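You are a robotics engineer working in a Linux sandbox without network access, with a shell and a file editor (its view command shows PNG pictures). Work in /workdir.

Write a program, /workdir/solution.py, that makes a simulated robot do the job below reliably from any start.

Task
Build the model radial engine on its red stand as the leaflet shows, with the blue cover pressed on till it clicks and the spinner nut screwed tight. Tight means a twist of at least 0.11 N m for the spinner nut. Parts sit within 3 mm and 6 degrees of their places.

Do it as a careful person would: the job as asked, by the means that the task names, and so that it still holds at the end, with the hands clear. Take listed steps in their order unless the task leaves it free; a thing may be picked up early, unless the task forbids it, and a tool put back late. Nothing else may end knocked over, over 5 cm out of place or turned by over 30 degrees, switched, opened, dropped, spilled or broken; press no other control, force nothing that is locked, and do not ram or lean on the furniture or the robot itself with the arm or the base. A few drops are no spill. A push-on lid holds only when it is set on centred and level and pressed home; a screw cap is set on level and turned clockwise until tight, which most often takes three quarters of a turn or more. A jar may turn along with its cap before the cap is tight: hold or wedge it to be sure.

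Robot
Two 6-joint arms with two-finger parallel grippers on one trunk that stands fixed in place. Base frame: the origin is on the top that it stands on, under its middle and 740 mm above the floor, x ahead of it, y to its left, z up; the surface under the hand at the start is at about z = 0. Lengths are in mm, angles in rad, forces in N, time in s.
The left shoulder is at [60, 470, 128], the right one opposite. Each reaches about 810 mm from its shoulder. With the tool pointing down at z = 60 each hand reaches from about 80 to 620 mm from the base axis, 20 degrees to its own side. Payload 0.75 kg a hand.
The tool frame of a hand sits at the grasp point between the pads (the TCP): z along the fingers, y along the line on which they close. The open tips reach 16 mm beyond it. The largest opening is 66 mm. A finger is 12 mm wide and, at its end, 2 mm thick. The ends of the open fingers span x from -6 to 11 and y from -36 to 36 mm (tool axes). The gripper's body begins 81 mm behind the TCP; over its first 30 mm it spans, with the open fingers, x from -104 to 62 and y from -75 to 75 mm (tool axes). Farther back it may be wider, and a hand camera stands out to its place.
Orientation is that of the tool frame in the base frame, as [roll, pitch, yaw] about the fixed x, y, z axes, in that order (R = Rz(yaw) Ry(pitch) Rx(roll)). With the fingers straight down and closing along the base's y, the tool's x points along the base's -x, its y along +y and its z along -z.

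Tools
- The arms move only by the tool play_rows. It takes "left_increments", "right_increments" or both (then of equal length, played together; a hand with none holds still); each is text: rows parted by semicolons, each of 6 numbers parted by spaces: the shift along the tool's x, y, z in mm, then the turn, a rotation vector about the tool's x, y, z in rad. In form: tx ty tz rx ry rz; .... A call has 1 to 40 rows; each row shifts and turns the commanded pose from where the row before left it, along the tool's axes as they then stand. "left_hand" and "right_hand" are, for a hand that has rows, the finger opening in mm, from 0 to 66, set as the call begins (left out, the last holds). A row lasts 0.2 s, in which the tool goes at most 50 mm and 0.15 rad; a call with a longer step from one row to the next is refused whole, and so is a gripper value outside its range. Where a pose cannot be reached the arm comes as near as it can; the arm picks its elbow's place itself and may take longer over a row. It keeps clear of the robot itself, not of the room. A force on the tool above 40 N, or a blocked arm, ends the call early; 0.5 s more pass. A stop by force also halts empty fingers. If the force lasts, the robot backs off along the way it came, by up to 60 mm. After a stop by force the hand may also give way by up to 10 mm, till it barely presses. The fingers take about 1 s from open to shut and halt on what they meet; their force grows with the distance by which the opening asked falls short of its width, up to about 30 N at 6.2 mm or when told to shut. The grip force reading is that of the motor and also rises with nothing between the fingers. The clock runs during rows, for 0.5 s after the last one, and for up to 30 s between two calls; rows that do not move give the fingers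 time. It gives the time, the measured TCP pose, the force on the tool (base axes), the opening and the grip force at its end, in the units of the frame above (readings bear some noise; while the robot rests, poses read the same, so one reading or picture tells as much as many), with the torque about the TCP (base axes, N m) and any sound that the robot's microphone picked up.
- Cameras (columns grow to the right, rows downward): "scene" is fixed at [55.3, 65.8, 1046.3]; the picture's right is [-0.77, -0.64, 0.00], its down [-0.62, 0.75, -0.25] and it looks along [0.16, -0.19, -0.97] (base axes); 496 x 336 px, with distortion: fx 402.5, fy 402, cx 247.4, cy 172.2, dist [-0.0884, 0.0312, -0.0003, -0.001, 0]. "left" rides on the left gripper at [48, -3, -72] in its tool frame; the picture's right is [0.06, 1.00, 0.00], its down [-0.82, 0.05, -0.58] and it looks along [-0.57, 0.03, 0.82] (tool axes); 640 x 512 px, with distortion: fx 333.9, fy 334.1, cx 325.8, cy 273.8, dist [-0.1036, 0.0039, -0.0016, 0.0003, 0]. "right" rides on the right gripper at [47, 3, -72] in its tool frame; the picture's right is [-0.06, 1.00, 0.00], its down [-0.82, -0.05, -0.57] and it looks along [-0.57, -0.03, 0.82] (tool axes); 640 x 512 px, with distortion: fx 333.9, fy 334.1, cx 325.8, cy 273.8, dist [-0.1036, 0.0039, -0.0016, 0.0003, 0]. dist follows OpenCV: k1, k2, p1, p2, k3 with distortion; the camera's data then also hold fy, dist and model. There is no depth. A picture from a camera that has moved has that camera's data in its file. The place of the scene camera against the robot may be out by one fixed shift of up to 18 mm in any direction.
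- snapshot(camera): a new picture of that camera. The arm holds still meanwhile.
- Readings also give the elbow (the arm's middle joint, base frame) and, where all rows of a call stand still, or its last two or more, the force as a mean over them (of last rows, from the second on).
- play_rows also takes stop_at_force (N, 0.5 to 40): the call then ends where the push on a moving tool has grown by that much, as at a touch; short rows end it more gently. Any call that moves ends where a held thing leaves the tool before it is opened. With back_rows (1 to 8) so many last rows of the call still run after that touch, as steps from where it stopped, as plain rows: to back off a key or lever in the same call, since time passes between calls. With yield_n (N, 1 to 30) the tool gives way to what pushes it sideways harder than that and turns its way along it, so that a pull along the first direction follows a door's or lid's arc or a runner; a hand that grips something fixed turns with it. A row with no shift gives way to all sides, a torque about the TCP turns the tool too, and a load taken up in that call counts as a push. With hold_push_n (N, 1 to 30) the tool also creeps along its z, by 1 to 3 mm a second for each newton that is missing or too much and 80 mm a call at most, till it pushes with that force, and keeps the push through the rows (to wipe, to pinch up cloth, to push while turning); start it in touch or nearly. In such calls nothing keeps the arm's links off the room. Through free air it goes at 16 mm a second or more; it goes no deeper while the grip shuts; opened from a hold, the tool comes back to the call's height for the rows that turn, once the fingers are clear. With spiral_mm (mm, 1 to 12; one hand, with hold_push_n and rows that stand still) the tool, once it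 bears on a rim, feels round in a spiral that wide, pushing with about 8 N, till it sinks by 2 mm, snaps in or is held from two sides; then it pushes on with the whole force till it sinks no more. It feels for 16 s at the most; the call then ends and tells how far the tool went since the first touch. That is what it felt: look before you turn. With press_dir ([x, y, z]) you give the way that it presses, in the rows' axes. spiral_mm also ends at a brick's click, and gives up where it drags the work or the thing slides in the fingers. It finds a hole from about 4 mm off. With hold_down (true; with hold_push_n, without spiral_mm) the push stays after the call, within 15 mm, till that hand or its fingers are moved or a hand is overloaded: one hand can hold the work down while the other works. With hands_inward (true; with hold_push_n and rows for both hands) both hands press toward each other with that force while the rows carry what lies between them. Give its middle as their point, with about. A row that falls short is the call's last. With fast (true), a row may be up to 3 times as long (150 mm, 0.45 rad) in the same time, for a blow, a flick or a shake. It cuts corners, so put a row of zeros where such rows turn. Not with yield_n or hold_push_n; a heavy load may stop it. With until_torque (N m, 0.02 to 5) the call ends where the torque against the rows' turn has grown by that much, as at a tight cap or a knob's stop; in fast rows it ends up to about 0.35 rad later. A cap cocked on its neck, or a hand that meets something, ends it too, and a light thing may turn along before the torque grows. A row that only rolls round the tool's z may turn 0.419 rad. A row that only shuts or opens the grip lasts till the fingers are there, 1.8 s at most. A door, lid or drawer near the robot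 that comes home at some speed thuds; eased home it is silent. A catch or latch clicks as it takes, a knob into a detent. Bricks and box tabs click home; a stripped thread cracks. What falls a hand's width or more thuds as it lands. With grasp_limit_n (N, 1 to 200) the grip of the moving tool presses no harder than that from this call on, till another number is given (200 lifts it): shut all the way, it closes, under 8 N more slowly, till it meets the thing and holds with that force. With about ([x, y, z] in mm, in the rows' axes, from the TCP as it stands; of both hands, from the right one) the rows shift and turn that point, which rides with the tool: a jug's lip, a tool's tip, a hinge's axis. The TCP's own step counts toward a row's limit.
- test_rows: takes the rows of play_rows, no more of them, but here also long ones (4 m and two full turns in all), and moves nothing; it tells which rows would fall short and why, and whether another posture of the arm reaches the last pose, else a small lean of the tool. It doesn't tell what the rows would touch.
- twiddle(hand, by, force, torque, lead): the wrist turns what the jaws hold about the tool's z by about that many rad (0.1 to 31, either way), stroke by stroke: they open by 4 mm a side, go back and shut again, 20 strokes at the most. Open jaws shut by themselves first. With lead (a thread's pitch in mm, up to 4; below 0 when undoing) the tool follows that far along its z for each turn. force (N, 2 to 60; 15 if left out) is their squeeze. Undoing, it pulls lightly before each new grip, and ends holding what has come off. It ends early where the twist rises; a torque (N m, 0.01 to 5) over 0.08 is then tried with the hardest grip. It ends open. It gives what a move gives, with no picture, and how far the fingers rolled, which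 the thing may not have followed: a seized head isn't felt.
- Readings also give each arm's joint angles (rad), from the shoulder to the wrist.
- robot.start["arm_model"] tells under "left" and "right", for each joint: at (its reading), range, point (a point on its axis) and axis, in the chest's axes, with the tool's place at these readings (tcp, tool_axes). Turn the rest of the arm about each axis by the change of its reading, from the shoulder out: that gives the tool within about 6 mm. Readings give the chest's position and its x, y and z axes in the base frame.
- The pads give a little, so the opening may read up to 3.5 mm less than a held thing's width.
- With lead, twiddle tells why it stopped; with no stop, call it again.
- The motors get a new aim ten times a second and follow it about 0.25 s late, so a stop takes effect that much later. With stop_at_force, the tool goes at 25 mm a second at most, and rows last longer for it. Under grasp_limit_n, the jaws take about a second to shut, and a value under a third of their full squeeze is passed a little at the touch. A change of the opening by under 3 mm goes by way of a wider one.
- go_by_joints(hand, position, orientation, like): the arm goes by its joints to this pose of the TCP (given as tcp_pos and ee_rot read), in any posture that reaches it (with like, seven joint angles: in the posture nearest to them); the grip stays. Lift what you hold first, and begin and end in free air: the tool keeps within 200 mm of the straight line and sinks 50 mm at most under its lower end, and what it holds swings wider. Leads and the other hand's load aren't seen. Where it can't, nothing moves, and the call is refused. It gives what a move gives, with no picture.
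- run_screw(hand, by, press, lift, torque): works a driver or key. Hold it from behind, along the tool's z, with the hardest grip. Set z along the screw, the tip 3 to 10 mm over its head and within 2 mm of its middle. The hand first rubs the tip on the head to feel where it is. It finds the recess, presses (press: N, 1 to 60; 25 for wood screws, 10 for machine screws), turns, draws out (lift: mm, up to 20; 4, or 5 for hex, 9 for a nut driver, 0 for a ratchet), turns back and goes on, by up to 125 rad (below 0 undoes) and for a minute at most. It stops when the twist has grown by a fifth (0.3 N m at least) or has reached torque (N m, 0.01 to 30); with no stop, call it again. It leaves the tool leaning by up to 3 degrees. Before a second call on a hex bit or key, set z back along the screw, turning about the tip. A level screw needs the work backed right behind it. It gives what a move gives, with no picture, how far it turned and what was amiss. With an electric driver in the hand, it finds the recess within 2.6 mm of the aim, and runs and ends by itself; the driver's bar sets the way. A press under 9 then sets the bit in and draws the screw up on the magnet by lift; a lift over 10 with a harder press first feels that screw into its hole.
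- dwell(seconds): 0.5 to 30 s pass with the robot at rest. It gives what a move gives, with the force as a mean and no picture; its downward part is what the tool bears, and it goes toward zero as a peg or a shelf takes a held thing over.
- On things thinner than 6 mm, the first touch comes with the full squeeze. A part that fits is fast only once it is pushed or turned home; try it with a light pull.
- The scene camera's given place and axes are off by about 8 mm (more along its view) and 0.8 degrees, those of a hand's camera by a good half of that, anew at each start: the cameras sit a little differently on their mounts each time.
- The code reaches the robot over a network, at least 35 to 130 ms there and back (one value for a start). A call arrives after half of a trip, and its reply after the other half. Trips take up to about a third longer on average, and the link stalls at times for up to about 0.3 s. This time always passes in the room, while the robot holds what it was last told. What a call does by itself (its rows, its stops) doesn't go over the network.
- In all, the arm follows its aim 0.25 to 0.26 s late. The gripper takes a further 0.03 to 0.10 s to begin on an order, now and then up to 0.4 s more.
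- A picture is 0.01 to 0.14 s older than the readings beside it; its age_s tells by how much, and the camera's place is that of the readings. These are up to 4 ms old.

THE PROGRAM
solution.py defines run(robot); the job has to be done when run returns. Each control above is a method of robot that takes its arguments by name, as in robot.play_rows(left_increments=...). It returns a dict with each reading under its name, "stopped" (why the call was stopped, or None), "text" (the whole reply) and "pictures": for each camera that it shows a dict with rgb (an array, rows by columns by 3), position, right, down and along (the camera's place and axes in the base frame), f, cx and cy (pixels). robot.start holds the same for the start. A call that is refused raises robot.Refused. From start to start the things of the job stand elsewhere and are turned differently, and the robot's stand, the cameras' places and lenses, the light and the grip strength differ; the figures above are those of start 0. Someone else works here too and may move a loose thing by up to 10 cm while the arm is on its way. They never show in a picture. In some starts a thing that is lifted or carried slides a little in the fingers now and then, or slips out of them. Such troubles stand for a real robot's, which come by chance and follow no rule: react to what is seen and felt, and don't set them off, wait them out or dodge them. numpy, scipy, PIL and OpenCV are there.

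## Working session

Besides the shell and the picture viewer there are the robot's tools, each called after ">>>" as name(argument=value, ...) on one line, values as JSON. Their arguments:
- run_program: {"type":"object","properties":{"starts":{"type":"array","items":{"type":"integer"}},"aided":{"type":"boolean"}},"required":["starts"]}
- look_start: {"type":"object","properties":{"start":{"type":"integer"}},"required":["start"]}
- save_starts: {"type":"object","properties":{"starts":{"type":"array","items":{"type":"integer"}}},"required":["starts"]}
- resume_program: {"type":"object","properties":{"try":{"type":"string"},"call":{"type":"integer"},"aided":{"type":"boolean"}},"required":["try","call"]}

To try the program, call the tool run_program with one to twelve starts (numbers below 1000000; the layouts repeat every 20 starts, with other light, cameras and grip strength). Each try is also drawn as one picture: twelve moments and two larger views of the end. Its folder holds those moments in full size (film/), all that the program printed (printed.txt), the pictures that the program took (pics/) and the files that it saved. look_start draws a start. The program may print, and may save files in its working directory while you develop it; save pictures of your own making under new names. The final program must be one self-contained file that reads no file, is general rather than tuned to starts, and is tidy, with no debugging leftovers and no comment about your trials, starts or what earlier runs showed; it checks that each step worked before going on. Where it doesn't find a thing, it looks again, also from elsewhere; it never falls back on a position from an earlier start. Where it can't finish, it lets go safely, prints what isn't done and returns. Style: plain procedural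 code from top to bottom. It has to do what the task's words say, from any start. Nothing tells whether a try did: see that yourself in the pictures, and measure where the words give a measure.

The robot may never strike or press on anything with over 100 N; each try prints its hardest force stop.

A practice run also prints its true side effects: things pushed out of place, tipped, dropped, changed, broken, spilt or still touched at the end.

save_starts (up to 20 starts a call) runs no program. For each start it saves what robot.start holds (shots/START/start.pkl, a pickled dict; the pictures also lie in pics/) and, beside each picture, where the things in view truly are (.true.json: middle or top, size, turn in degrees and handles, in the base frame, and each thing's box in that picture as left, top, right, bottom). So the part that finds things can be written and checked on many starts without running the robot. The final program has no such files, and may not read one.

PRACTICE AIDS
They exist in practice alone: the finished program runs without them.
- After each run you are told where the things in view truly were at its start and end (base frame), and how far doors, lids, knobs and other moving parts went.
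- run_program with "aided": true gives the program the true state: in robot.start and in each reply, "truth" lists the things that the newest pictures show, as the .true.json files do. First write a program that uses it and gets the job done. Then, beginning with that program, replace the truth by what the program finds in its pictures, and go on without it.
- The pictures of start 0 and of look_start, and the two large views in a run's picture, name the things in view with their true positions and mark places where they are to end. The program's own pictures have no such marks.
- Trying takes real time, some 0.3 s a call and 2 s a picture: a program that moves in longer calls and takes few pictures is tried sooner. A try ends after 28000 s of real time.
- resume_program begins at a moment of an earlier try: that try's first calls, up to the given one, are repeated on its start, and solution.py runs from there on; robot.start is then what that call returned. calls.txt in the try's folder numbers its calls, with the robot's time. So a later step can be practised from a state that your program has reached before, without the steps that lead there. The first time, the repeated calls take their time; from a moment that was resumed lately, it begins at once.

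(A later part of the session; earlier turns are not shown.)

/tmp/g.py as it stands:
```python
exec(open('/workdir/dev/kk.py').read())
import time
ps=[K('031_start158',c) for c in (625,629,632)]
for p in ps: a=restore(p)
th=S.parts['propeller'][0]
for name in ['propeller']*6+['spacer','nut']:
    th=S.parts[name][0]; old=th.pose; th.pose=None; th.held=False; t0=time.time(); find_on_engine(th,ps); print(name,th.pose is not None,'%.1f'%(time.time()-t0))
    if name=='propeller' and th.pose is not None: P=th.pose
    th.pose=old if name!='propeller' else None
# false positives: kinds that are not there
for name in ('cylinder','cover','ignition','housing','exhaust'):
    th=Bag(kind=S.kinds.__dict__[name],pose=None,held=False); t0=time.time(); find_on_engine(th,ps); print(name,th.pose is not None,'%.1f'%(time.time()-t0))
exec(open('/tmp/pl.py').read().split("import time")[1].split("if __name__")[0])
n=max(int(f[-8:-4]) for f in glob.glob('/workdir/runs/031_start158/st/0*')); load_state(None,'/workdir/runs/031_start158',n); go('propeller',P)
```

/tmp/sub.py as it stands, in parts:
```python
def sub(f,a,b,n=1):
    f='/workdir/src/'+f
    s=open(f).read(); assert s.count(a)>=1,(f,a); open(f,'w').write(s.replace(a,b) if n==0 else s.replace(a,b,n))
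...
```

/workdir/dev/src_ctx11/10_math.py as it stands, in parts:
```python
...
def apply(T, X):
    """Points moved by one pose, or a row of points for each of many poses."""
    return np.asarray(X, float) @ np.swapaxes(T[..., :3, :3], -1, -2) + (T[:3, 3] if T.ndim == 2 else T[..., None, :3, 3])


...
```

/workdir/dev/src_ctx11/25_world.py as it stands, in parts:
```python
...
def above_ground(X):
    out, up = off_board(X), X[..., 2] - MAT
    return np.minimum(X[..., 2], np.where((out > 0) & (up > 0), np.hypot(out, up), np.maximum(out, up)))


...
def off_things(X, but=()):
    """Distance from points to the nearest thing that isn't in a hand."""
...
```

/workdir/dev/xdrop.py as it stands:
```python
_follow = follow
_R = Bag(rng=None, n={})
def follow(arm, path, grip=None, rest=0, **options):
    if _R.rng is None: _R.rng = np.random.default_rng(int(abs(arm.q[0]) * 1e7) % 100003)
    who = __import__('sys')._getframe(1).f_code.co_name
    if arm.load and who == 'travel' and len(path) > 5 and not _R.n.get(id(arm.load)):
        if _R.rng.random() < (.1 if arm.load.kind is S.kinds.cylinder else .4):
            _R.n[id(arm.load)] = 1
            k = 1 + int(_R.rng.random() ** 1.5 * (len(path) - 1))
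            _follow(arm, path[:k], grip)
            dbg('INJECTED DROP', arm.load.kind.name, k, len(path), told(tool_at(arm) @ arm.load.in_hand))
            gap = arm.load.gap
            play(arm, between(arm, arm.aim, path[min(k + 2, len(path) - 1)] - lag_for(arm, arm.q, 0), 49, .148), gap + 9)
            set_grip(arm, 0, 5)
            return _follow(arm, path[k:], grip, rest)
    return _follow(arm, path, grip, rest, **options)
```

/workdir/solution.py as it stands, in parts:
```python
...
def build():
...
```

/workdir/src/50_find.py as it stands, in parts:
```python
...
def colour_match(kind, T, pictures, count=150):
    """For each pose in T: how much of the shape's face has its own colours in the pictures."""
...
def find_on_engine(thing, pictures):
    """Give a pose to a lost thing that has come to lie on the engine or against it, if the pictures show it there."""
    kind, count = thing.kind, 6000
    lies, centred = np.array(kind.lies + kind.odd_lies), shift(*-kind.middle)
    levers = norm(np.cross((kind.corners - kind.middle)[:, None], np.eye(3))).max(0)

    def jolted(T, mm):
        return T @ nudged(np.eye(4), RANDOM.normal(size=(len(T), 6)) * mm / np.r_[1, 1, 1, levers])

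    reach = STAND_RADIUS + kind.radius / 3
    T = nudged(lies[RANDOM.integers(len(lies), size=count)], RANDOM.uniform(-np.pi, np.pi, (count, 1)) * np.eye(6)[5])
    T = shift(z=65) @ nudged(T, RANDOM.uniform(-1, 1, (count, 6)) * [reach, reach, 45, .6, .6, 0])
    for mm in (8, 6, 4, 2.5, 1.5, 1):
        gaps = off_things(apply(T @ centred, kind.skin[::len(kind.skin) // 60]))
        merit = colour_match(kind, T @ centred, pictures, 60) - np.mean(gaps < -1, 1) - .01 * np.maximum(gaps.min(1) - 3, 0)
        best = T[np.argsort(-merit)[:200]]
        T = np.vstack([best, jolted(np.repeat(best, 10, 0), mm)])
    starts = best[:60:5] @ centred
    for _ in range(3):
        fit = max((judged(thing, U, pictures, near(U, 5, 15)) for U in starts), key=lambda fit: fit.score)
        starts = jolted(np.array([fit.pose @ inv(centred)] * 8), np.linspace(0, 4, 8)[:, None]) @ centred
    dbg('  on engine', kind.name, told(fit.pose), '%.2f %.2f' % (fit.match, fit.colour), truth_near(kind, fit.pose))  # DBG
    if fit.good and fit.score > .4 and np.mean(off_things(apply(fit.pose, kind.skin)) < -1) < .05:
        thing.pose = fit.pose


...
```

```bash
cd /workdir; cat > /tmp/e.py <<'E'
exec(open('/tmp/sub.py').read())
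sub('50_find.py', '''        gaps = off_things(apply(T @ centred, kind.skin[::len(kind.skin) // 60]))
        merit = colour_match(kind, T @ centred, pictures, 60) - np.mean(gaps < -1, 1) - .01 * np.maximum(gaps.min(1) - 3, 0)
''', '''        X = apply(T @ centred, kind.skin[::len(kind.skin) // 60])
        gaps, slant = off_things(X), np.arccos(np.clip((T[:, 2, :3] @ lies[:, 2, :3].T).max(1), -1, 1))
        merit = (colour_match(kind, T @ centred, pictures, 60) - .2 * slant - .01 * np.maximum(gaps.min(1) - 3, 0)
                 - 2 * np.mean(np.minimum(gaps, above_ground(X)) < -1, 1))
''')
E
python3 /tmp/e.py; ./py /tmp/g.py | grep -v '^[a-z]* \(True\|False\)'; cat /tmp/s0.txt | cut -c1-200
```

```text
  on engine wooden propeller (-50.2 10.1 71.7 | 3.8 10.6 -101.8) 0.64 0.88 
  on engine wooden propeller (-50.2 10.1 71.7 | 3.8 10.6 -101.8) 0.64 0.88 
  on engine wooden propeller (-50.2 10.1 71.7 | 3.8 10.6 -101.8) 0.65 0.88 
  on engine wooden propeller (-50.2 10.1 71.7 | 3.8 10.6 -101.8) 0.65 0.88 
  on engine wooden propeller (-50.2 10.1 71.7 | 3.8 10.6 -101.8) 0.65 0.88 
  on engine wooden propeller (-50.2 10.2 71.7 | 3.8 10.6 -101.8) 0.64 0.88 
  on engine hub spacer (-16.7 40.7 80.7 | -144.3 -29.5 101.3) 0.43 0.81 
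  on engine spinner nut (-1.4 -15.1 101.4 | 60.6 99.7 -59.1) 0.38 0.34 
  on engine finned cylinder (3.7 49.7 69.1 | 73.5 -11.2 -24.2) 0.36 0.62 
  on engine blue cover (-9.1 -24.3 121.8 | 16.4 175.3 -11.3) 0.29 0.28 
  on engine ignition ring (-1.1 -0.4 96.4 | 41.1 -9.2 -153.8) 0.42 0.36 
  on engine gear housing (-0.9 66.9 73.8 | 105.9 13.0 -126.9) 0.42 0.91 
  on engine exhaust ring (-91.2 67.2 64.8 | -2.7 0.6 -21.5) 0.16 0.41 
   right (-50.2 10.2 71.7 | 3.8 10.6 -101.8) -> seat 2.6 grip (-2.5 0.6 25.8 | -4.9 -19.4 -14.3) aside 0.0 t3.7
11 [323.  50.] parks 4 t49 
12 [323.  50.] parks 1 t51 
13 [373.  50.] parks 1 t49 
14 [373.   0.] parks 1 t44 
15 [373.  50.] parks 0 t44 
16 [373.  50.] parks 3 t53 
```

```bash
cd /workdir; sed -i 's/fit.good and fit.score > .4 and/fit.good and fit.score > .46 and/' src/50_find.py; sed -i 's/k = 1 + int(_R.rng.random() \*\* 1.5 \* (len(path) - 1))/k = 1 + int(_R.rng.random() * (len(path) - 1))/; s/(.1 if arm.load.kind is S.kinds.cylinder else .4)/(.08 if arm.load.kind is S.kinds.cylinder else .35)/' dev/xdrop.py; ./build.sh ../dev/xdrop.py
```

```text
2331 ../solution.py
```

>>> run_program(starts=[212,213,214,215,216,217,218,219,220,221], aided=true)

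```text
start 212: the program ran to its end; ended at 1093 s after 603 calls; force stops 0; side effects: none; picture: runs/035_start212/film.png
truly, at the start (base frame, mm): exhaust ring middle [401.0, -196.0, 23.0], turned -90.0 degrees; finned cylinder middle [437.0, 237.0, 25.0], turned -90.0 degrees; finned cylinder middle [279.0, 208.0, 25.0], turned 162.0 degrees; finned cylinder middle [204.0, 139.0, 25.0], turned 30.0 degrees; finned cylinder middle [432.0, 124.0, 25.0], turned 97.0 degrees; finned cylinder middle [203.0, 277.0, 25.0], turned -70.0 degrees; finned cylinder middle [153.0, 70.0, 12.0], turned 61.0 degrees; finned cylinder middle [351.0, 152.0, 25.0], turned 130.0 degrees; ignition ring middle [289.0, -232.0, 23.0], turned -90.0 degrees; gear housing middle [340.0, -297.0, 9.0], turned 130.0 degrees; wooden propeller middle [427.0, 319.0, 6.0], turned -5.0 degrees; hub spacer middle [223.0, -128.0, 22.0], turned -90.0 degrees; blue cover middle [154.0, -273.0, 10.0], turned -69.0 degrees; spinner nut middle [223.0, -184.0, 30.0], turned -90.0 degrees; crankcase middle [373.0, 0.0, 73.0], turned -90.0 degrees; engine project board middle [335.0, 0.0, 13.0], turned -90.0 degrees
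truly, at the end (base frame, mm): exhaust ring middle [373.0, 3.0, 38.0], turned 25.0 degrees; finned cylinder middle [403.0, -41.0, 59.0], turned -55.0 degrees; finned cylinder middle [364.0, 56.0, 59.0], turned 99.0 degrees; finned cylinder middle [409.0, 42.0, 59.0], turned 48.0 degrees; finned cylinder middle [323.0, -18.0, 59.0], turned -158.0 degrees; finned cylinder middle [426.0, 0.0, 59.0], turned -3.0 degrees; finned cylinder middle [358.0, -49.0, 59.0], turned -106.0 degrees; finned cylinder middle [326.0, 29.0, 59.0], turned 151.0 degrees; ignition ring middle [289.0, -232.0, 23.0], turned -90.0 degrees; gear housing middle [340.0, -297.0, 9.0], turned 130.0 degrees; wooden propeller middle [427.0, 319.0, 6.0], turned -5.0 degrees; hub spacer middle [223.0, -128.0, 22.0], turned -90.0 degrees; blue cover middle [295.0, -106.0, 22.0], turned -70.0 degrees; spinner nut middle [223.0, -184.0, 30.0], turned -90.0 degrees; red tape gun middle [369.0, -556.0, 29.0], turned 10.0 degrees; address label middle [360.0, -740.0, 75.0], turned -90.0 degrees
Trying again: the finned cylinder slipped out of the fingers
Trying again: the finned cylinder is not where it was
Trying again: no hand can take the finned cylinder as it lies
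Trying again: no hand can take the finned cylinder as it lies
Trying again: the finned cylinder is not where it was
Trying again: the blue cover slipped out of the fingers
Trying again: no hand can take the blue cover as it lies
Trying again: no hand can take the blue cover as it lies
Trying again: no hand can take the blue cover as it lies
Trying again: no hand can take the blue cover as it lies
Trying again: no hand can take the blue cover as it lies
Trying again: no hand can take the blue cover as it lies
Not done: no hand can take the blue cover as it lies. Parts not on the engine: blue cover, ignition ring, gear housing, wooden propeller, hub spacer, spinner nut.

start 213: the program ran to its end; ended at 604 s after 319 calls; force stops 0; side effects: none; picture: runs/035_start213/film.png
truly, at the start (base frame, mm): exhaust ring middle [401.0, -246.0, 23.0], turned -90.0 degrees; finned cylinder middle [326.0, 166.0, 25.0], turned -174.0 degrees; finned cylinder middle [157.0, 51.0, 14.0], turned -49.0 degrees; finned cylinder middle [169.0, 126.0, 14.0], turned -10.0 degrees; finned cylinder middle [359.0, 278.0, 14.0], turned 34.0 degrees; finned cylinder middle [237.0, 245.0, 20.0], turned 129.0 degrees; finned cylinder middle [486.0, 250.0, 14.0], turned -178.0 degrees; finned cylinder middle [240.0, 50.0, 25.0], turned 123.0 degrees; ignition ring middle [289.0, -282.0, 23.0], turned -90.0 degrees; gear housing middle [231.0, -109.0, 20.0], turned 113.0 degrees; wooden propeller middle [165.0, -183.0, 6.0], turned 97.0 degrees; hub spacer middle [223.0, -178.0, 22.0], turned -90.0 degrees; blue cover middle [371.0, 96.0, 23.0], turned -76.0 degrees; spinner nut middle [223.0, -234.0, 30.0], turned -90.0 degrees; crankcase middle [373.0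, -50.0, 73.0], turned -90.0 degrees; engine project board middle [335.0, -50.0, 13.0], turned -90.0 degrees
truly, at the end (base frame, mm): exhaust ring middle [373.0, -50.0, 38.0], turned 31.0 degrees; finned cylinder middle [407.0, -8.0, 59.0], turned 51.0 degrees; finned cylinder middle [407.0, -92.0, 59.0], turned -51.0 degrees; finned cylinder middle [361.0, -102.0, 59.0], turned -103.0 degrees; finned cylinder middle [325.0, -27.0, 59.0], turned 154.0 degrees; finned cylinder middle [233.0, 100.0, 23.0], turned -82.0 degrees; finned cylinder middle [361.0, 2.0, 59.0], turned 103.0 degrees; finned cylinder middle [427.0, -50.0, 59.0], turned 0.0 degrees; ignition ring middle [289.0, -282.0, 23.0], turned -90.0 degrees; gear housing middle [231.0, -109.0, 20.0], turned 113.0 degrees; wooden propeller middle [165.0, -183.0, 6.0], turned 97.0 degrees; hub spacer middle [223.0, -178.0, 22.0], turned -90.0 degrees; blue cover middle [370.0, 93.0, 23.0], turned -84.0 degrees; spinner nut middle [223.0, -234.0, 30.0], turned -90.0 degrees; engine project board middle [335.0, -50.0, 13.0], turned -90.0 degrees; crankcase middle [373.0, -50.0, 73.0], turned -90.0 degrees
Trying again: the finned cylinder slipped out of the fingers
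Trying again: no free way for the right hand
Trying again: no free way for the right hand
Trying again: no free way for the right hand
Trying again: no free way for the right hand
Trying again: no free way for the right hand
Trying again: no free way for the right hand
Not done: no free way for the right hand. Parts not on the engine: finned cylinder, blue cover, ignition ring, gear housing, wooden propeller, hub spacer, spinner nut.
Trying again: no free way for the right hand
Trying again: no free way for the right hand
Not done: the hands are not drawn back; no free way for the right hand

start 214: the program ran to its end; ended at 1497 s after 922 calls; force stops 0; side effects: none; picture: runs/035_start214/film.png
truly, at the start (base frame, mm): exhaust ring middle [351.0, -246.0, 23.0], turned -90.0 degrees; finned cylinder middle [272.0, 179.0, 25.0], turned 120.0 degrees; finned cylinder middle [413.0, 129.0, 25.0], turned 112.0 degrees; finned cylinder middle [451.0, 216.0, 14.0], turned 92.0 degrees; finned cylinder middle [118.0, 150.0, 14.0], turned 113.0 degrees; finned cylinder middle [396.0, 275.0, 14.0], turned 97.0 degrees; finned cylinder middle [290.0, 269.0, 14.0], turned 11.0 degrees; finned cylinder middle [398.0, 65.0, 25.0], turned -172.0 degrees; ignition ring middle [239.0, -282.0, 23.0], turned -90.0 degrees; gear housing middle [122.0, -244.0, 9.0], turned 54.0 degrees; wooden propeller middle [181.0, -2.0, 24.0], turned -90.0 degrees; hub spacer middle [173.0, -178.0, 22.0], turned -90.0 degrees; blue cover middle [287.0, -374.0, 10.0], turned -119.0 degrees; spinner nut middle [173.0, -234.0, 30.0], turned -90.0 degrees; crankcase middle [323.0, -50.0, 73.0], turned -90.0 degrees; engine project board middle [285.0, -50.0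, 13.0], turned -90.0 degrees
truly, at the end (base frame, mm): exhaust ring middle [323.0, -49.0, 38.0], turned 31.0 degrees; finned cylinder middle [275.0, -72.0, 59.0], turned -155.0 degrees; finned cylinder middle [311.0, -102.0, 59.0], turned -103.0 degrees; finned cylinder middle [275.0, -25.0, 59.0], turned 154.0 degrees; finned cylinder middle [356.0, -92.0, 59.0], turned -52.0 degrees; finned cylinder middle [312.0, 3.0, 59.0], turned 102.0 degrees; finned cylinder middle [377.0, -50.0, 59.0], turned -1.0 degrees; finned cylinder middle [357.0, -8.0, 59.0], turned 51.0 degrees; ignition ring middle [323.0, -49.0, 78.0], turned -96.0 degrees; gear housing middle [323.0, -50.0, 96.0], turned 29.0 degrees; wooden propeller middle [324.0, -49.0, 113.0], turned 89.0 degrees; hub spacer middle [324.0, -50.0, 123.0], turned 165.0 degrees; blue cover middle [323.0, -49.0, 77.0], turned -75.0 degrees; spinner nut middle [323.0, -49.0, 139.0], turned -169.0 degrees; red tape gun middle [319.0, -606.0, 29.0], turned 10.0 degrees; address label middle [310.0, -790.0, 75.0], turned -90.0 degrees
Trying again: the finned cylinder is not where it was
Trying again: the blue cover slipped out of the fingers
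Trying again: the ignition ring slipped out of the fingers
Trying again: the gear housing slipped out of the fingers
Trying again: the wooden propeller slipped out of the fingers
Trying again: the wooden propeller slipped out of the fingers
The nut has stood up to a twist of 0.18 N m.
The engine is built.

start 215: the program ran to its end; ended at 1342 s after 818 calls; force stops 0; side effects: none; picture: runs/035_start215/film.png
truly, at the start (base frame, mm): exhaust ring middle [401.0, -146.0, 23.0], turned -90.0 degrees; finned cylinder middle [238.0, 346.0, 18.0], turned 61.0 degrees; finned cylinder middle [487.0, 352.0, 14.0], turned -156.0 degrees; finned cylinder middle [171.0, 79.0, 14.0], turned -64.0 degrees; finned cylinder middle [358.0, 368.0, 14.0], turned -161.0 degrees; finned cylinder middle [330.0, 155.0, 25.0], turned 156.0 degrees; finned cylinder middle [171.0, 165.0, 14.0], turned -109.0 degrees; finned cylinder middle [193.0, 347.0, 20.0], turned 112.0 degrees; ignition ring middle [289.0, -182.0, 23.0], turned -90.0 degrees; gear housing middle [186.0, -247.0, 9.0], turned -4.0 degrees; wooden propeller middle [231.0, 98.0, 24.0], turned -90.0 degrees; hub spacer middle [223.0, -78.0, 22.0], turned -90.0 degrees; blue cover middle [293.0, -86.0, 28.0], turned -90.0 degrees; spinner nut middle [223.0, -134.0, 30.0], turned -90.0 degrees; crankcase middle [373.0, 50.0, 73.0], turned -90.0 degrees; engine project board middle [335.0, 50.0, 13.0], turned -90.0 degrees
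truly, at the end (base frame, mm): exhaust ring middle [373.0, 50.0, 38.0], turned 86.0 degrees; finned cylinder middle [325.0, 27.0, 59.0], turned -155.0 degrees; finned cylinder middle [406.0, 92.0, 59.0], turned 51.0 degrees; finned cylinder middle [406.0, 8.0, 59.0], turned -52.0 degrees; finned cylinder middle [361.0, 102.0, 59.0], turned 103.0 degrees; finned cylinder middle [426.0, 49.0, 59.0], turned 0.0 degrees; finned cylinder middle [361.0, -2.0, 59.0], turned -103.0 degrees; finned cylinder middle [325.0, 73.0, 59.0], turned 154.0 degrees; ignition ring middle [373.0, 50.0, 78.0], turned -109.0 degrees; gear housing middle [373.0, 50.0, 96.0], turned -146.0 degrees; wooden propeller middle [373.0, 50.0, 113.0], turned 90.0 degrees; hub spacer middle [373.0, 50.0, 123.0], turned -65.0 degrees; blue cover middle [373.0, 50.0, 77.0], turned -76.0 degrees; spinner nut middle [373.0, 50.0, 139.0], turned -124.0 degrees; red tape gun middle [369.0, -506.0, 29.0], turned 10.0 degrees; address label middle [360.0, -690.0, 75.0], turned -90.0 degrees
Trying again: the exhaust ring slipped out of the fingers
Trying again: the finned cylinder slipped out of the fingers
Trying again: the finned cylinder slipped out of the fingers
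Trying again: the blue cover slipped out of the fingers
The nut has stood up to a twist of 0.24 N m.
The engine is built.

start 216: the program ran to its end; ended at 1201 s after 769 calls; force stops 0; side effects: none; picture: runs/035_start216/film.png
truly, at the start (base frame, mm): exhaust ring middle [401.0, -246.0, 23.0], turned -90.0 degrees; finned cylinder middle [386.0, 264.0, 14.0], turned -34.0 degrees; finned cylinder middle [405.0, 126.0, 27.0], turned -145.0 degrees; finned cylinder middle [242.0, 194.0, 25.0], turned -2.0 degrees; finned cylinder middle [155.0, 127.0, 12.0], turned 33.0 degrees; finned cylinder middle [240.0, 259.0, 14.0], turned 27.0 degrees; finned cylinder middle [472.0, 258.0, 14.0], turned -20.0 degrees; finned cylinder middle [159.0, 7.0, 14.0], turned 107.0 degrees; ignition ring middle [289.0, -282.0, 23.0], turned -90.0 degrees; gear housing middle [155.0, -206.0, 9.0], turned 68.0 degrees; wooden propeller middle [231.0, -2.0, 24.0], turned -90.0 degrees; hub spacer middle [223.0, -178.0, 22.0], turned -90.0 degrees; blue cover middle [293.0, -186.0, 28.0], turned -90.0 degrees; spinner nut middle [223.0, -234.0, 30.0], turned -90.0 degrees; crankcase middle [373.0, -50.0, 73.0], turned -90.0 degrees; engine project board middle [335.0, -50.0, 13.0], turned -90.0 degrees
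truly, at the end (base frame, mm): exhaust ring middle [373.0, -50.0, 38.0], turned 29.0 degrees; finned cylinder middle [406.0, -92.0, 59.0], turned -52.0 degrees; finned cylinder middle [325.0, -27.0, 59.0], turned 154.0 degrees; finned cylinder middle [361.0, 2.0, 59.0], turned 103.0 degrees; finned cylinder middle [324.0, -73.0, 59.0], turned -154.0 degrees; finned cylinder middle [407.0, -9.0, 59.0], turned 51.0 degrees; finned cylinder middle [361.0, -102.0, 59.0], turned -103.0 degrees; finned cylinder middle [426.0, -50.0, 59.0], turned 0.0 degrees; ignition ring middle [373.0, -50.0, 78.0], turned -164.0 degrees; gear housing middle [373.0, -51.0, 96.0], turned 98.0 degrees; wooden propeller middle [372.0, -50.0, 113.0], turned -90.0 degrees; hub spacer middle [372.0, -50.0, 123.0], turned -18.0 degrees; blue cover middle [373.0, -50.0, 77.0], turned -83.0 degrees; spinner nut middle [373.0, -50.0, 139.0], turned -156.0 degrees; red tape gun middle [369.0, -606.0, 29.0], turned 10.0 degrees; address label middle [360.0, -790.0, 75.0], turned -90.0 degrees
Trying again: the wooden propeller slipped out of the fingers
The nut has stood up to a twist of 0.18 N m.
The engine is built.

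start 217: the program ran to its end; ended at 1518 s after 924 calls; force stops 0; side effects: none; picture: runs/035_start217/film.png
truly, at the start (base frame, mm): exhaust ring middle [401.0, -246.0, 23.0], turned -90.0 degrees; finned cylinder middle [357.0, 283.0, 14.0], turned -107.0 degrees; finned cylinder middle [472.0, 271.0, 14.0], turned -25.0 degrees; finned cylinder middle [342.0, 206.0, 25.0], turned -4.0 degrees; finned cylinder middle [157.0, 211.0, 14.0], turned -33.0 degrees; finned cylinder middle [365.0, 90.0, 25.0], turned 59.0 degrees; finned cylinder middle [416.0, 199.0, 25.0], turned 141.0 degrees; finned cylinder middle [299.0, 102.0, 25.0], turned -90.0 degrees; ignition ring middle [289.0, -282.0, 23.0], turned -90.0 degrees; gear housing middle [133.0, -298.0, 9.0], turned 15.0 degrees; wooden propeller middle [231.0, -2.0, 24.0], turned -90.0 degrees; hub spacer middle [223.0, -178.0, 22.0], turned -90.0 degrees; blue cover middle [322.0, -360.0, 16.0], turned 96.0 degrees; spinner nut middle [223.0, -234.0, 30.0], turned -90.0 degrees; crankcase middle [373.0, -50.0, 73.0], turned -90.0 degrees; engine project board middle [335.0, -50.0, 13.0], turned -90.0 degrees
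truly, at the end (base frame, mm): exhaust ring middle [374.0, -50.0, 38.0], turned -87.0 degrees; finned cylinder middle [407.0, -8.0, 59.0], turned 51.0 degrees; finned cylinder middle [362.0, -102.0, 59.0], turned -103.0 degrees; finned cylinder middle [325.0, -27.0, 59.0], turned 154.0 degrees; finned cylinder middle [362.0, 2.0, 59.0], turned 103.0 degrees; finned cylinder middle [427.0, -50.0, 59.0], turned 0.0 degrees; finned cylinder middle [325.0, -73.0, 59.0], turned -155.0 degrees; finned cylinder middle [407.0, -92.0, 59.0], turned -52.0 degrees; ignition ring middle [374.0, -49.0, 78.0], turned -100.0 degrees; gear housing middle [374.0, -50.0, 96.0], turned -19.0 degrees; wooden propeller middle [373.0, -50.0, 113.0], turned 91.0 degrees; blue cover middle [374.0, -50.0, 77.0], turned 28.0 degrees; spinner nut middle [374.0, -50.0, 139.0], turned -112.0 degrees; red tape gun middle [369.0, -606.0, 29.0], turned 10.0 degrees; address label middle [360.0, -790.0, 75.0], turned -90.0 degrees; crankcase middle [374.0, -50.0, 73.0], turned -90.0 degrees
Trying again: the exhaust ring slipped out of the fingers
Trying again: the finned cylinder is not where it was
Trying again: the blue cover slipped out of the fingers
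Trying again: the gear housing slipped out of the fingers
Trying again: the wooden propeller slipped out of the fingers
Trying again: the spinner nut slipped out of the fingers
The nut has stood up to a twist of 0.21 N m.
The engine is built.

start 218: the program ran to its end; ended at 1241 s after 769 calls; force stops 0; side effects: none; picture: runs/035_start218/film.png
truly, at the start (base frame, mm): exhaust ring middle [351.0, -196.0, 23.0], turned -90.0 degrees; finned cylinder middle [473.0, 274.0, 14.0], turned -115.0 degrees; finned cylinder middle [281.0, 239.0, 25.0], turned -55.0 degrees; finned cylinder middle [181.0, 315.0, 12.0], turned -31.0 degrees; finned cylinder middle [111.0, -19.0, 14.0], turned -99.0 degrees; finned cylinder middle [406.0, 127.0, 25.0], turned -148.0 degrees; finned cylinder middle [370.0, 303.0, 18.0], turned 122.0 degrees; finned cylinder middle [192.0, 132.0, 25.0], turned -82.0 degrees; ignition ring middle [239.0, -232.0, 23.0], turned -90.0 degrees; gear housing middle [91.0, -103.0, 9.0], turned -60.0 degrees; wooden propeller middle [98.0, 169.0, 6.0], turned -88.0 degrees; hub spacer middle [173.0, -128.0, 22.0], turned -90.0 degrees; blue cover middle [159.0, -274.0, 23.0], turned -52.0 degrees; spinner nut middle [173.0, -184.0, 30.0], turned -90.0 degrees; crankcase middle [323.0, 0.0, 73.0], turned -90.0 degrees; engine project board middle [285.0, 0.0, 13.0], turned -90.0 degrees
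truly, at the end (base frame, mm): exhaust ring middle [324.0, -1.0, 38.0], turned 86.0 degrees; finned cylinder middle [311.0, -53.0, 59.0], turned -104.0 degrees; finned cylinder middle [358.0, 40.0, 59.0], turned 50.0 degrees; finned cylinder middle [276.0, -24.0, 59.0], turned -156.0 degrees; finned cylinder middle [277.0, 23.0, 59.0], turned 153.0 degrees; finned cylinder middle [357.0, -44.0, 59.0], turned -53.0 degrees; finned cylinder middle [314.0, 51.0, 59.0], turned 102.0 degrees; finned cylinder middle [378.0, -3.0, 59.0], turned -1.0 degrees; ignition ring middle [324.0, -1.0, 78.0], turned -102.0 degrees; gear housing middle [325.0, -2.0, 96.0], turned -40.0 degrees; wooden propeller middle [325.0, -1.0, 113.0], turned 89.0 degrees; hub spacer middle [325.0, -2.0, 123.0], turned 153.0 degrees; blue cover middle [324.0, -1.0, 77.0], turned -50.0 degrees; spinner nut middle [324.0, -1.0, 139.0], turned 36.0 degrees; red tape gun middle [319.0, -556.0, 29.0], turned 10.0 degrees; address label middle [310.0, -740.0, 75.0], turned -90.0 degrees
truly, parts that move: brown carton left top flap turns from 90 (shut) to 0 (open) degrees: 0 at the start, 0 to 0 on the way, 0 at the end
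Trying again: the fingers did not get round the finned cylinder
Trying again: the fingers did not get round the finned cylinder
Trying again: the blue cover slipped out of the fingers
Trying again: the spinner nut slipped out of the fingers
The nut has stood up to a twist of 0.22 N m.
The engine is built.

start 219: the program ran to its end; ended at 1097 s after 731 calls; force stops 0; side effects: none; picture: runs/035_start219/film.png
truly, at the start (base frame, mm): exhaust ring middle [401.0, -146.0, 23.0], turned -90.0 degrees; finned cylinder middle [462.0, 254.0, 25.0], turned 88.0 degrees; finned cylinder middle [269.0, 372.0, 14.0], turned -33.0 degrees; finned cylinder middle [273.0, 275.0, 25.0], turned -149.0 degrees; finned cylinder middle [367.0, 180.0, 25.0], turned 133.0 degrees; finned cylinder middle [144.0, 200.0, 14.0], turned 161.0 degrees; finned cylinder middle [474.0, 358.0, 14.0], turned -57.0 degrees; finned cylinder middle [260.0, 184.0, 25.0], turned -47.0 degrees; ignition ring middle [289.0, -182.0, 23.0], turned -90.0 degrees; gear housing middle [143.0, -144.0, 9.0], turned -71.0 degrees; wooden propeller middle [302.0, -244.0, 6.0], turned -1.0 degrees; hub spacer middle [223.0, -78.0, 22.0], turned -90.0 degrees; blue cover middle [166.0, 26.0, 16.0], turned 20.0 degrees; spinner nut middle [223.0, -134.0, 30.0], turned -90.0 degrees; crankcase middle [373.0, 50.0, 73.0], turned -90.0 degrees; engine project board middle [335.0, 50.0, 13.0], turned -90.0 degrees
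truly, at the end (base frame, mm): exhaust ring middle [373.0, 50.0, 38.0], turned -89.0 degrees; finned cylinder middle [426.0, 49.0, 59.0], turned 0.0 degrees; finned cylinder middle [406.0, 8.0, 59.0], turned -52.0 degrees; finned cylinder middle [361.0, -2.0, 59.0], turned -103.0 degrees; finned cylinder middle [324.0, 27.0, 59.0], turned -155.0 degrees; finned cylinder middle [361.0, 102.0, 59.0], turned 102.0 degrees; finned cylinder middle [325.0, 73.0, 59.0], turned 154.0 degrees; finned cylinder middle [407.0, 91.0, 59.0], turned 51.0 degrees; ignition ring middle [373.0, 50.0, 78.0], turned -110.0 degrees; gear housing middle [373.0, 50.0, 96.0], turned 130.0 degrees; wooden propeller middle [373.0, 50.0, 113.0], turned -90.0 degrees; hub spacer middle [373.0, 50.0, 123.0], turned 15.0 degrees; blue cover middle [373.0, 50.0, 77.0], turned 77.0 degrees; spinner nut middle [373.0, 50.0, 139.0], turned -36.0 degrees; red tape gun middle [369.0, -506.0, 29.0], turned 10.0 degrees; address label middle [360.0, -690.0, 75.0], turned -90.0 degrees
Trying again: the blue cover slipped out of the fingers
The nut has stood up to a twist of 0.20 N m.
The engine is built.

start 220: the program ran to its end; ended at 1201 s after 755 calls; force stops 0; side effects: none; picture: runs/035_start220/film.png
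truly, at the start (base frame, mm): exhaust ring middle [401.0, -246.0, 23.0], turned -90.0 degrees; finned cylinder middle [384.0, 71.0, 25.0], turned 124.0 degrees; finned cylinder middle [424.0, 163.0, 25.0], turned -12.0 degrees; finned cylinder middle [346.0, 149.0, 25.0], turned 76.0 degrees; finned cylinder middle [173.0, 22.0, 14.0], turned -78.0 degrees; finned cylinder middle [456.0, 100.0, 25.0], turned 46.0 degrees; finned cylinder middle [299.0, 50.0, 25.0], turned -177.0 degrees; finned cylinder middle [166.0, -124.0, 12.0], turned -90.0 degrees; ignition ring middle [289.0, -282.0, 23.0], turned -90.0 degrees; gear housing middle [194.0, -344.0, 15.0], turned 57.0 degrees; wooden propeller middle [185.0, 220.0, 12.0], turned -87.0 degrees; hub spacer middle [223.0, -178.0, 22.0], turned -90.0 degrees; blue cover middle [293.0, -186.0, 28.0], turned -90.0 degrees; spinner nut middle [223.0, -234.0, 30.0], turned -90.0 degrees; crankcase middle [373.0, -50.0, 73.0], turned -90.0 degrees; engine project board middle [335.0, -50.0, 13.0], turned -90.0 degrees
truly, at the end (base frame, mm): exhaust ring middle [374.0, -50.0, 38.0], turned 88.0 degrees; finned cylinder middle [363.0, 3.0, 59.0], turned 102.0 degrees; finned cylinder middle [361.0, -102.0, 59.0], turned -103.0 degrees; finned cylinder middle [408.0, -8.0, 59.0], turned 51.0 degrees; finned cylinder middle [407.0, -92.0, 59.0], turned -52.0 degrees; finned cylinder middle [326.0, -26.0, 59.0], turned 154.0 degrees; finned cylinder middle [427.0, -50.0, 59.0], turned -1.0 degrees; finned cylinder middle [325.0, -72.0, 59.0], turned -155.0 degrees; ignition ring middle [374.0, -49.0, 78.0], turned -64.0 degrees; gear housing middle [374.0, -49.0, 96.0], turned 91.0 degrees; wooden propeller middle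 [373.0, -50.0, 113.0], turned -90.0 degrees; hub spacer middle [373.0, -50.0, 123.0], turned -40.0 degrees; blue cover middle [374.0, -50.0, 77.0], turned 174.0 degrees; spinner nut middle [374.0, -50.0, 139.0], turned 108.0 degrees; red tape gun middle [369.0, -606.0, 29.0], turned 10.0 degrees; address label middle [360.0, -790.0, 75.0], turned -90.0 degrees
Trying again: the ignition ring slipped out of the fingers
Trying again: the gear housing slipped out of the fingers
Trying again: the wooden propeller slipped out of the fingers
The nut has stood up to a twist of 0.27 N m.
The engine is built.

start 221: the program ran to its end; ended at 563 s after 332 calls; force stops 0; side effects: none; picture: runs/035_start221/film.png
truly, at the start (base frame, mm): exhaust ring middle [401.0, -146.0, 23.0], turned -90.0 degrees; finned cylinder middle [154.0, 258.0, 14.0], turned -74.0 degrees; finned cylinder middle [372.0, 245.0, 26.0], turned 99.0 degrees; finned cylinder middle [172.0, 193.0, 18.0], turned -162.0 degrees; finned cylinder middle [240.0, 368.0, 14.0], turned -131.0 degrees; finned cylinder middle [462.0, 203.0, 25.0], turned -70.0 degrees; finned cylinder middle [372.0, 177.0, 25.0], turned 165.0 degrees; finned cylinder middle [472.0, 352.0, 14.0], turned -40.0 degrees; ignition ring middle [289.0, -182.0, 23.0], turned -90.0 degrees; gear housing middle [170.0, 45.0, 9.0], turned 40.0 degrees; wooden propeller middle [159.0, -127.0, 6.0], turned -87.0 degrees; hub spacer middle [223.0, -78.0, 22.0], turned -90.0 degrees; blue cover middle [293.0, -86.0, 28.0], turned -90.0 degrees; spinner nut middle [223.0, -134.0, 30.0], turned -90.0 degrees; crankcase middle [373.0, 50.0, 73.0], turned -90.0 degrees; engine project board middle [335.0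, 50.0, 13.0], turned -90.0 degrees
truly, at the end (base frame, mm): exhaust ring middle [373.0, 50.0, 38.0], turned 88.0 degrees; finned cylinder middle [407.0, 92.0, 59.0], turned 51.0 degrees; finned cylinder middle [325.0, 73.0, 59.0], turned 154.0 degrees; finned cylinder middle [361.0, -2.0, 59.0], turned -103.0 degrees; finned cylinder middle [361.0, 102.0, 59.0], turned 103.0 degrees; finned cylinder middle [325.0, 27.0, 59.0], turned -154.0 degrees; finned cylinder middle [427.0, 50.0, 59.0], turned 0.0 degrees; finned cylinder middle [407.0, 8.0, 59.0], turned -51.0 degrees; ignition ring middle [289.0, -182.0, 23.0], turned -90.0 degrees; gear housing middle [170.0, 45.0, 9.0], turned 40.0 degrees; wooden propeller middle [159.0, -127.0, 6.0], turned -87.0 degrees; hub spacer middle [223.0, -78.0, 22.0], turned -90.0 degrees; blue cover middle [291.0, -38.0, 21.0], turned -60.0 degrees; spinner nut middle [223.0, -134.0, 30.0], turned -90.0 degrees; red tape gun middle [369.0, -506.0, 29.0], turned 10.0 degrees; address label middle [360.0, -690.0, 75.0], turned -90.0 degrees
truly, parts that move: brown carton left top flap turns from 90 (shut) to 0 (open) degrees: 0 at the start, 0 to 0 on the way, 0 at the end
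Trying again: the blue cover slipped out of the fingers
Trying again: no hand can take the blue cover as it lies
Trying again: no hand can take the blue cover as it lies
Trying again: no hand can take the blue cover as it lies
Trying again: no hand can take the blue cover as it lies
Trying again: no hand can take the blue cover as it lies
Trying again: no hand can take the blue cover as it lies
Not done: no hand can take the blue cover as it lies. Parts not on the engine: blue cover, ignition ring, gear housing, wooden propeller, hub spacer, spinner nut.
```

```bash
cd /workdir
grep -c 'INJECTED' runs/035_*/dbg.txt | tr '\n' ' ' | sed 's/runs.035_start//g; s/.dbg.txt//g'; echo; for s in 212 221; do grep -A12 'INJECTED DROP blue' runs/035_start$s/dbg.txt | grep -v 'squares' | cut -c1-170 | head -11; done; echo; grep -A40 'INJECTED DROP' runs/035_start213/dbg.txt | grep -v 'squares\|lined\|at grip' | cut -c1-170 | tail -22; grep -v 'parks . t.. *\(drag\)\? *$' /tmp/s0.txt | cut -c1-220; wc -l /tmp/s0.txt
```

```text
212:2 213:1 214:4 215:4 216:1 217:5 218:2 219:1 220:3 221:1 
[539 1000] INJECTED DROP blue cover 18 27 (-58.6 -47.4 153.1 | 5.0 3.0 169.9)
[541 1003] TROUBLE the blue cover slipped out of the fingers 
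[544 1006]    engine (-0.2 2.8 -0.0 | -0.1 0.1 -2.9) 0.56 307 grid [ 0.65  0.4  -0.76  0.05  0.18 -0.05]
[544 1006]    ON blue cover (2.2 -1.5 0.2 | -3.6 -3.8 -0.8) 0.30 0.19 [0.13 0.06 0.08] T:-79 -108 -55 z22 y-70 t178 E0 3 -3
[550 1013]   spot blue cover [ -83.25 -104.39   21.21] 0.82 0.70 0.98 (-77.9 -105.4 31.0 | 178.0 -0.7 -1.4)
[550 1013] TROUBLE no hand can take the blue cover as it lies 
[559 1026]   spot blue cover [ -82.25 -105.39   21.21] 0.90 0.66 0.98 (-77.8 -105.6 31.4 | 178.2 -2.7 -0.4)
[559 1026] TROUBLE no hand can take the blue cover as it lies 
[565 1033]   spot blue cover [ -76.25 -109.39   21.21] 0.94 0.63 0.99 (-77.8 -105.7 31.6 | 177.2 1.9 1.0)
[565 1033] TROUBLE no hand can take the blue cover as it lies 
[574 1047]   spot blue cover [ -76.25 -107.39   21.21] 0.94 0.67 0.97 (-77.9 -105.7 31.5 | 177.5 -7.0 1.8)
[279  486] INJECTED DROP blue cover 5 12 (-31.5 -72.3 113.5 | -0.8 -0.4 93.9)
[281  489] TROUBLE the blue cover slipped out of the fingers 
[284  492]    engine (0.3 -0.2 0.9 | -0.1 -0.1 0.1) 0.60 327 grid [ 0.5  -0.15 -0.07 -0.01  0.15  0.08]
[284  492]    ON blue cover (0.3 -2.2 1.5 | -6.5 -0.5 0.4) 0.29 0.20 [0.13 0.05 0.1 ] T:-83 -87 -58 z21 y-60 t180 E0 0 0
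[293  509]   spot blue cover [-84.17 -93.19  21.21] 0.65 0.71 0.99 (-81.7 -88.5 31.3 | 179.3 -7.5 0.2)
[293  509] TROUBLE no hand can take the blue cover as it lies 
[300  522]   spot blue cover [-82.35 -88.95  21.21] 0.95 0.71 0.99 (-81.8 -88.6 31.0 | -179.5 -1.5 -1.1)
[300  522] TROUBLE no hand can take the blue cover as it lies 
[306  530]   spot blue cover [-82.35 -88.95  21.21] 0.96 0.70 0.99 (-81.7 -88.6 30.8 | -178.9 1.1 -0.4)
[306  530] TROUBLE no hand can take the blue cover as it lies 
[312  537]   spot blue cover [-82.35 -88.95  21.21] 0.88 0.64 0.98 (-81.9 -88.6 31.0 | -179.8 -2.3 -1.4)

[301  573]    reply go_by_joints None {'the right forearm leant on something, up to 6 N': ''}
[301  573] TROUBLE no free way for the right hand 
[302  576]    reply play_rows None {'right hand out of reach, approached as far as the arm can': "row 4 (row 4: the arm would meet the robot's body; short by 6.0 mm and 0
[302  576] MOVE left finned cylinder (-140.6 149.8 23.2 | -70.3 67.6 -67.6) park (-140.0 120.0 23.0 | 0.0 0.0 -30.0) 6.8 grip (0.0 -10.3 12.7 | 50.0 -0.0 90.0)
[303  578]    reply go_by_joints None {'the right forearm leant on something, up to 7 N': ''}
[303  578] TROUBLE no free way for the right hand 
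[304  580]    reply play_rows None {'right hand out of reach, approached as far as the arm can': "row 4 (row 4: the arm would meet the robot's body; short by 6.0 mm and 0
[304  580] MOVE left finned cylinder (-140.6 149.8 23.2 | -70.3 67.6 -67.6) park (-140.0 210.0 23.2 | -0.0 -127.3 127.3) 8.6 grip (0.0 -15.2 -5.8 | 76.6 76.6 -64.3)
[305  582]    reply go_by_joints None {'the right forearm leant on something, up to 7 N': ''}
[305  582] TROUBLE no free way for the right hand 
[306  584]    reply play_rows None {'right hand out of reach, approached as far as the arm can': "row 4 (row 4: the arm would meet the robot's body; short by 6.0 mm and 0
[306  584] MOVE left finned cylinder (-140.6 149.8 23.2 | -70.3 67.6 -67.6) park (-110.0 90.0 23.0 | 0.0 0.0 -60.0) 8.7 grip (0.0 -12.3 10.7 | 46.7 -46.7 80.9)
[307  586]    reply go_by_joints None {'the right forearm leant on something, up to 7 N': ''}
[307  586] TROUBLE no free way for the right hand 
[308  588]    reply play_rows None {'right hand out of reach, approached as far as the arm can': "row 4 (row 4: the arm would meet the robot's body; short by 6.0 mm and 0
[308  588] MOVE left finned cylinder (-140.6 149.8 23.2 | -70.3 67.6 -67.6) park (-110.0 90.0 23.0 | 0.0 0.0 -60.0) 9.0 grip (0.0 -12.7 10.3 | 40.0 -0.0 -90.0)
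[309  590]    reply go_by_joints None {'the right forearm leant on something, up to 7 N': ''}
[309  590] TROUBLE no free way for the right hand 
[310  592]    reply play_rows None {'right hand out of reach, approached as far as the arm can': "row 4 (row 4: the arm would meet the robot's body; short by 6.0 mm and 0
[310  592] GIVEN UP no free way for the right hand
[311  593]    reply play_rows None {'the right forearm leant on something, up to 6 N': ''}
[312  594]    reply go_by_joints None {'the right forearm leant on something, up to 7 N': ''}
20 [323. -50.] parks 3 t117 
35 [373.  50.] parks 0 t50 tight-1.1 propeller0(-195.9 260.2 0.0 | 0.0 0.0 -96.4)
42 [373.   0.] parks 2 t44 INF propeller0(-194.5 182.1 0.0 | 0.0 0.0 -92.3)
43 [373.   0.] parks 3 t45 tight-1.1 propeller0(-196.6 278.2 0.0 | 0.0 0.0 -90.1)
69 /tmp/s0.txt
```

```bash
cd /workdir; grep -l "leant\|robot's body" runs/0[23]*/dbg.txt; grep -h -o "'the [a-z ]* \(leant\|struck\|hit\|touch\)[^']*'" runs/0[23]*/dbg.txt | sed 's/up to.*//' | sort | uniq -c; grep -n 'INJECTED' runs/035_start213/dbg.txt | cut -c1-150; awk -F'[][ ]+' '$2>=284 && $2<=301' runs/035_start213/dbg.txt | grep -v 'squares' | cut -c1-330
```

```text
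runs/024_start105/dbg.txt
runs/025_start112/dbg.txt
runs/029_start129/dbg.txt
runs/031_start158/dbg.txt
runs/032_start178/dbg.txt
runs/035_start213/dbg.txt
runs/035_start218/dbg.txt
     22 'the right forearm leant on something, 
181:[262  502] INJECTED DROP finned cylinder 21 56 (-56.6 151.7 123.7 | -27.3 -14.9 18.5)
[287  543]    in hand SLID (1.2 -1.6 -1.8 | 1.9 0.0 1.2) 0.52 0.79 [0.35 0.46] w 50.7 T:+1 +0 +1 z58 y54 t173 E0 0 0
[290  553]    in hand SLID (-0.5 -0.8 0.1 | 5.6 -4.5 2.4) 0.57 0.68 [0.39 0.47] w 50.7 T:-1 -1 -0 z56 y-88 t89 E0 0 0
[297  563]    place finned cylinder (-140.6 149.8 23.1 | -71.2 66.1 -69.4) moved (0.1 -0.9 -0.1 | -1.9 -0.8 1.9) 0.53 0.65 T:-1 -0 -0 z23 y-82 t90 E0 0 0
[297  563] MOVE left finned cylinder (-140.6 149.8 23.2 | -70.3 67.6 -67.6) park (-110.0 90.0 23.0 | 0.0 0.0 -60.0) 4.8 grip (0.0 -12.7 10.3 | 40.0 -0.0 -90.0)
[297  563] TROUBLE no free way for the right hand 
[298  567]    reply play_rows None {'right hand out of reach, approached as far as the arm can': "row 4 (row 4: the arm would meet the robot's body; short by 6.0 mm and 0.0 rad)", 'the right forearm leant on something, up to 8 N': ''}
[298  567] MOVE left finned cylinder (-140.6 149.8 23.2 | -70.3 67.6 -67.6) park (-140.0 120.0 23.0 | 0.0 0.0 -30.0) 4.8 grip (0.0 -10.3 12.7 | 50.0 -0.0 90.0)
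[299  569]    reply go_by_joints None {'the right forearm leant on something, up to 7 N': ''}
[299  569] TROUBLE no free way for the right hand 
[300  571]    reply play_rows None {'right hand out of reach, approached as far as the arm can': "row 4 (row 4: the arm would meet the robot's body; short by 5.0 mm and 0.0 rad)", 'the right forearm leant on something, up to 7 N': ''}
[300  571] MOVE left finned cylinder (-140.6 149.8 23.2 | -70.3 67.6 -67.6) park (-110.0 90.0 23.0 | 0.0 0.0 -60.0) 6.8 grip (0.0 -12.7 10.3 | 40.0 -0.0 -90.0)
[301  573]    reply go_by_joints None {'the right forearm leant on something, up to 6 N': ''}
[301  573] TROUBLE no free way for the right hand 
```

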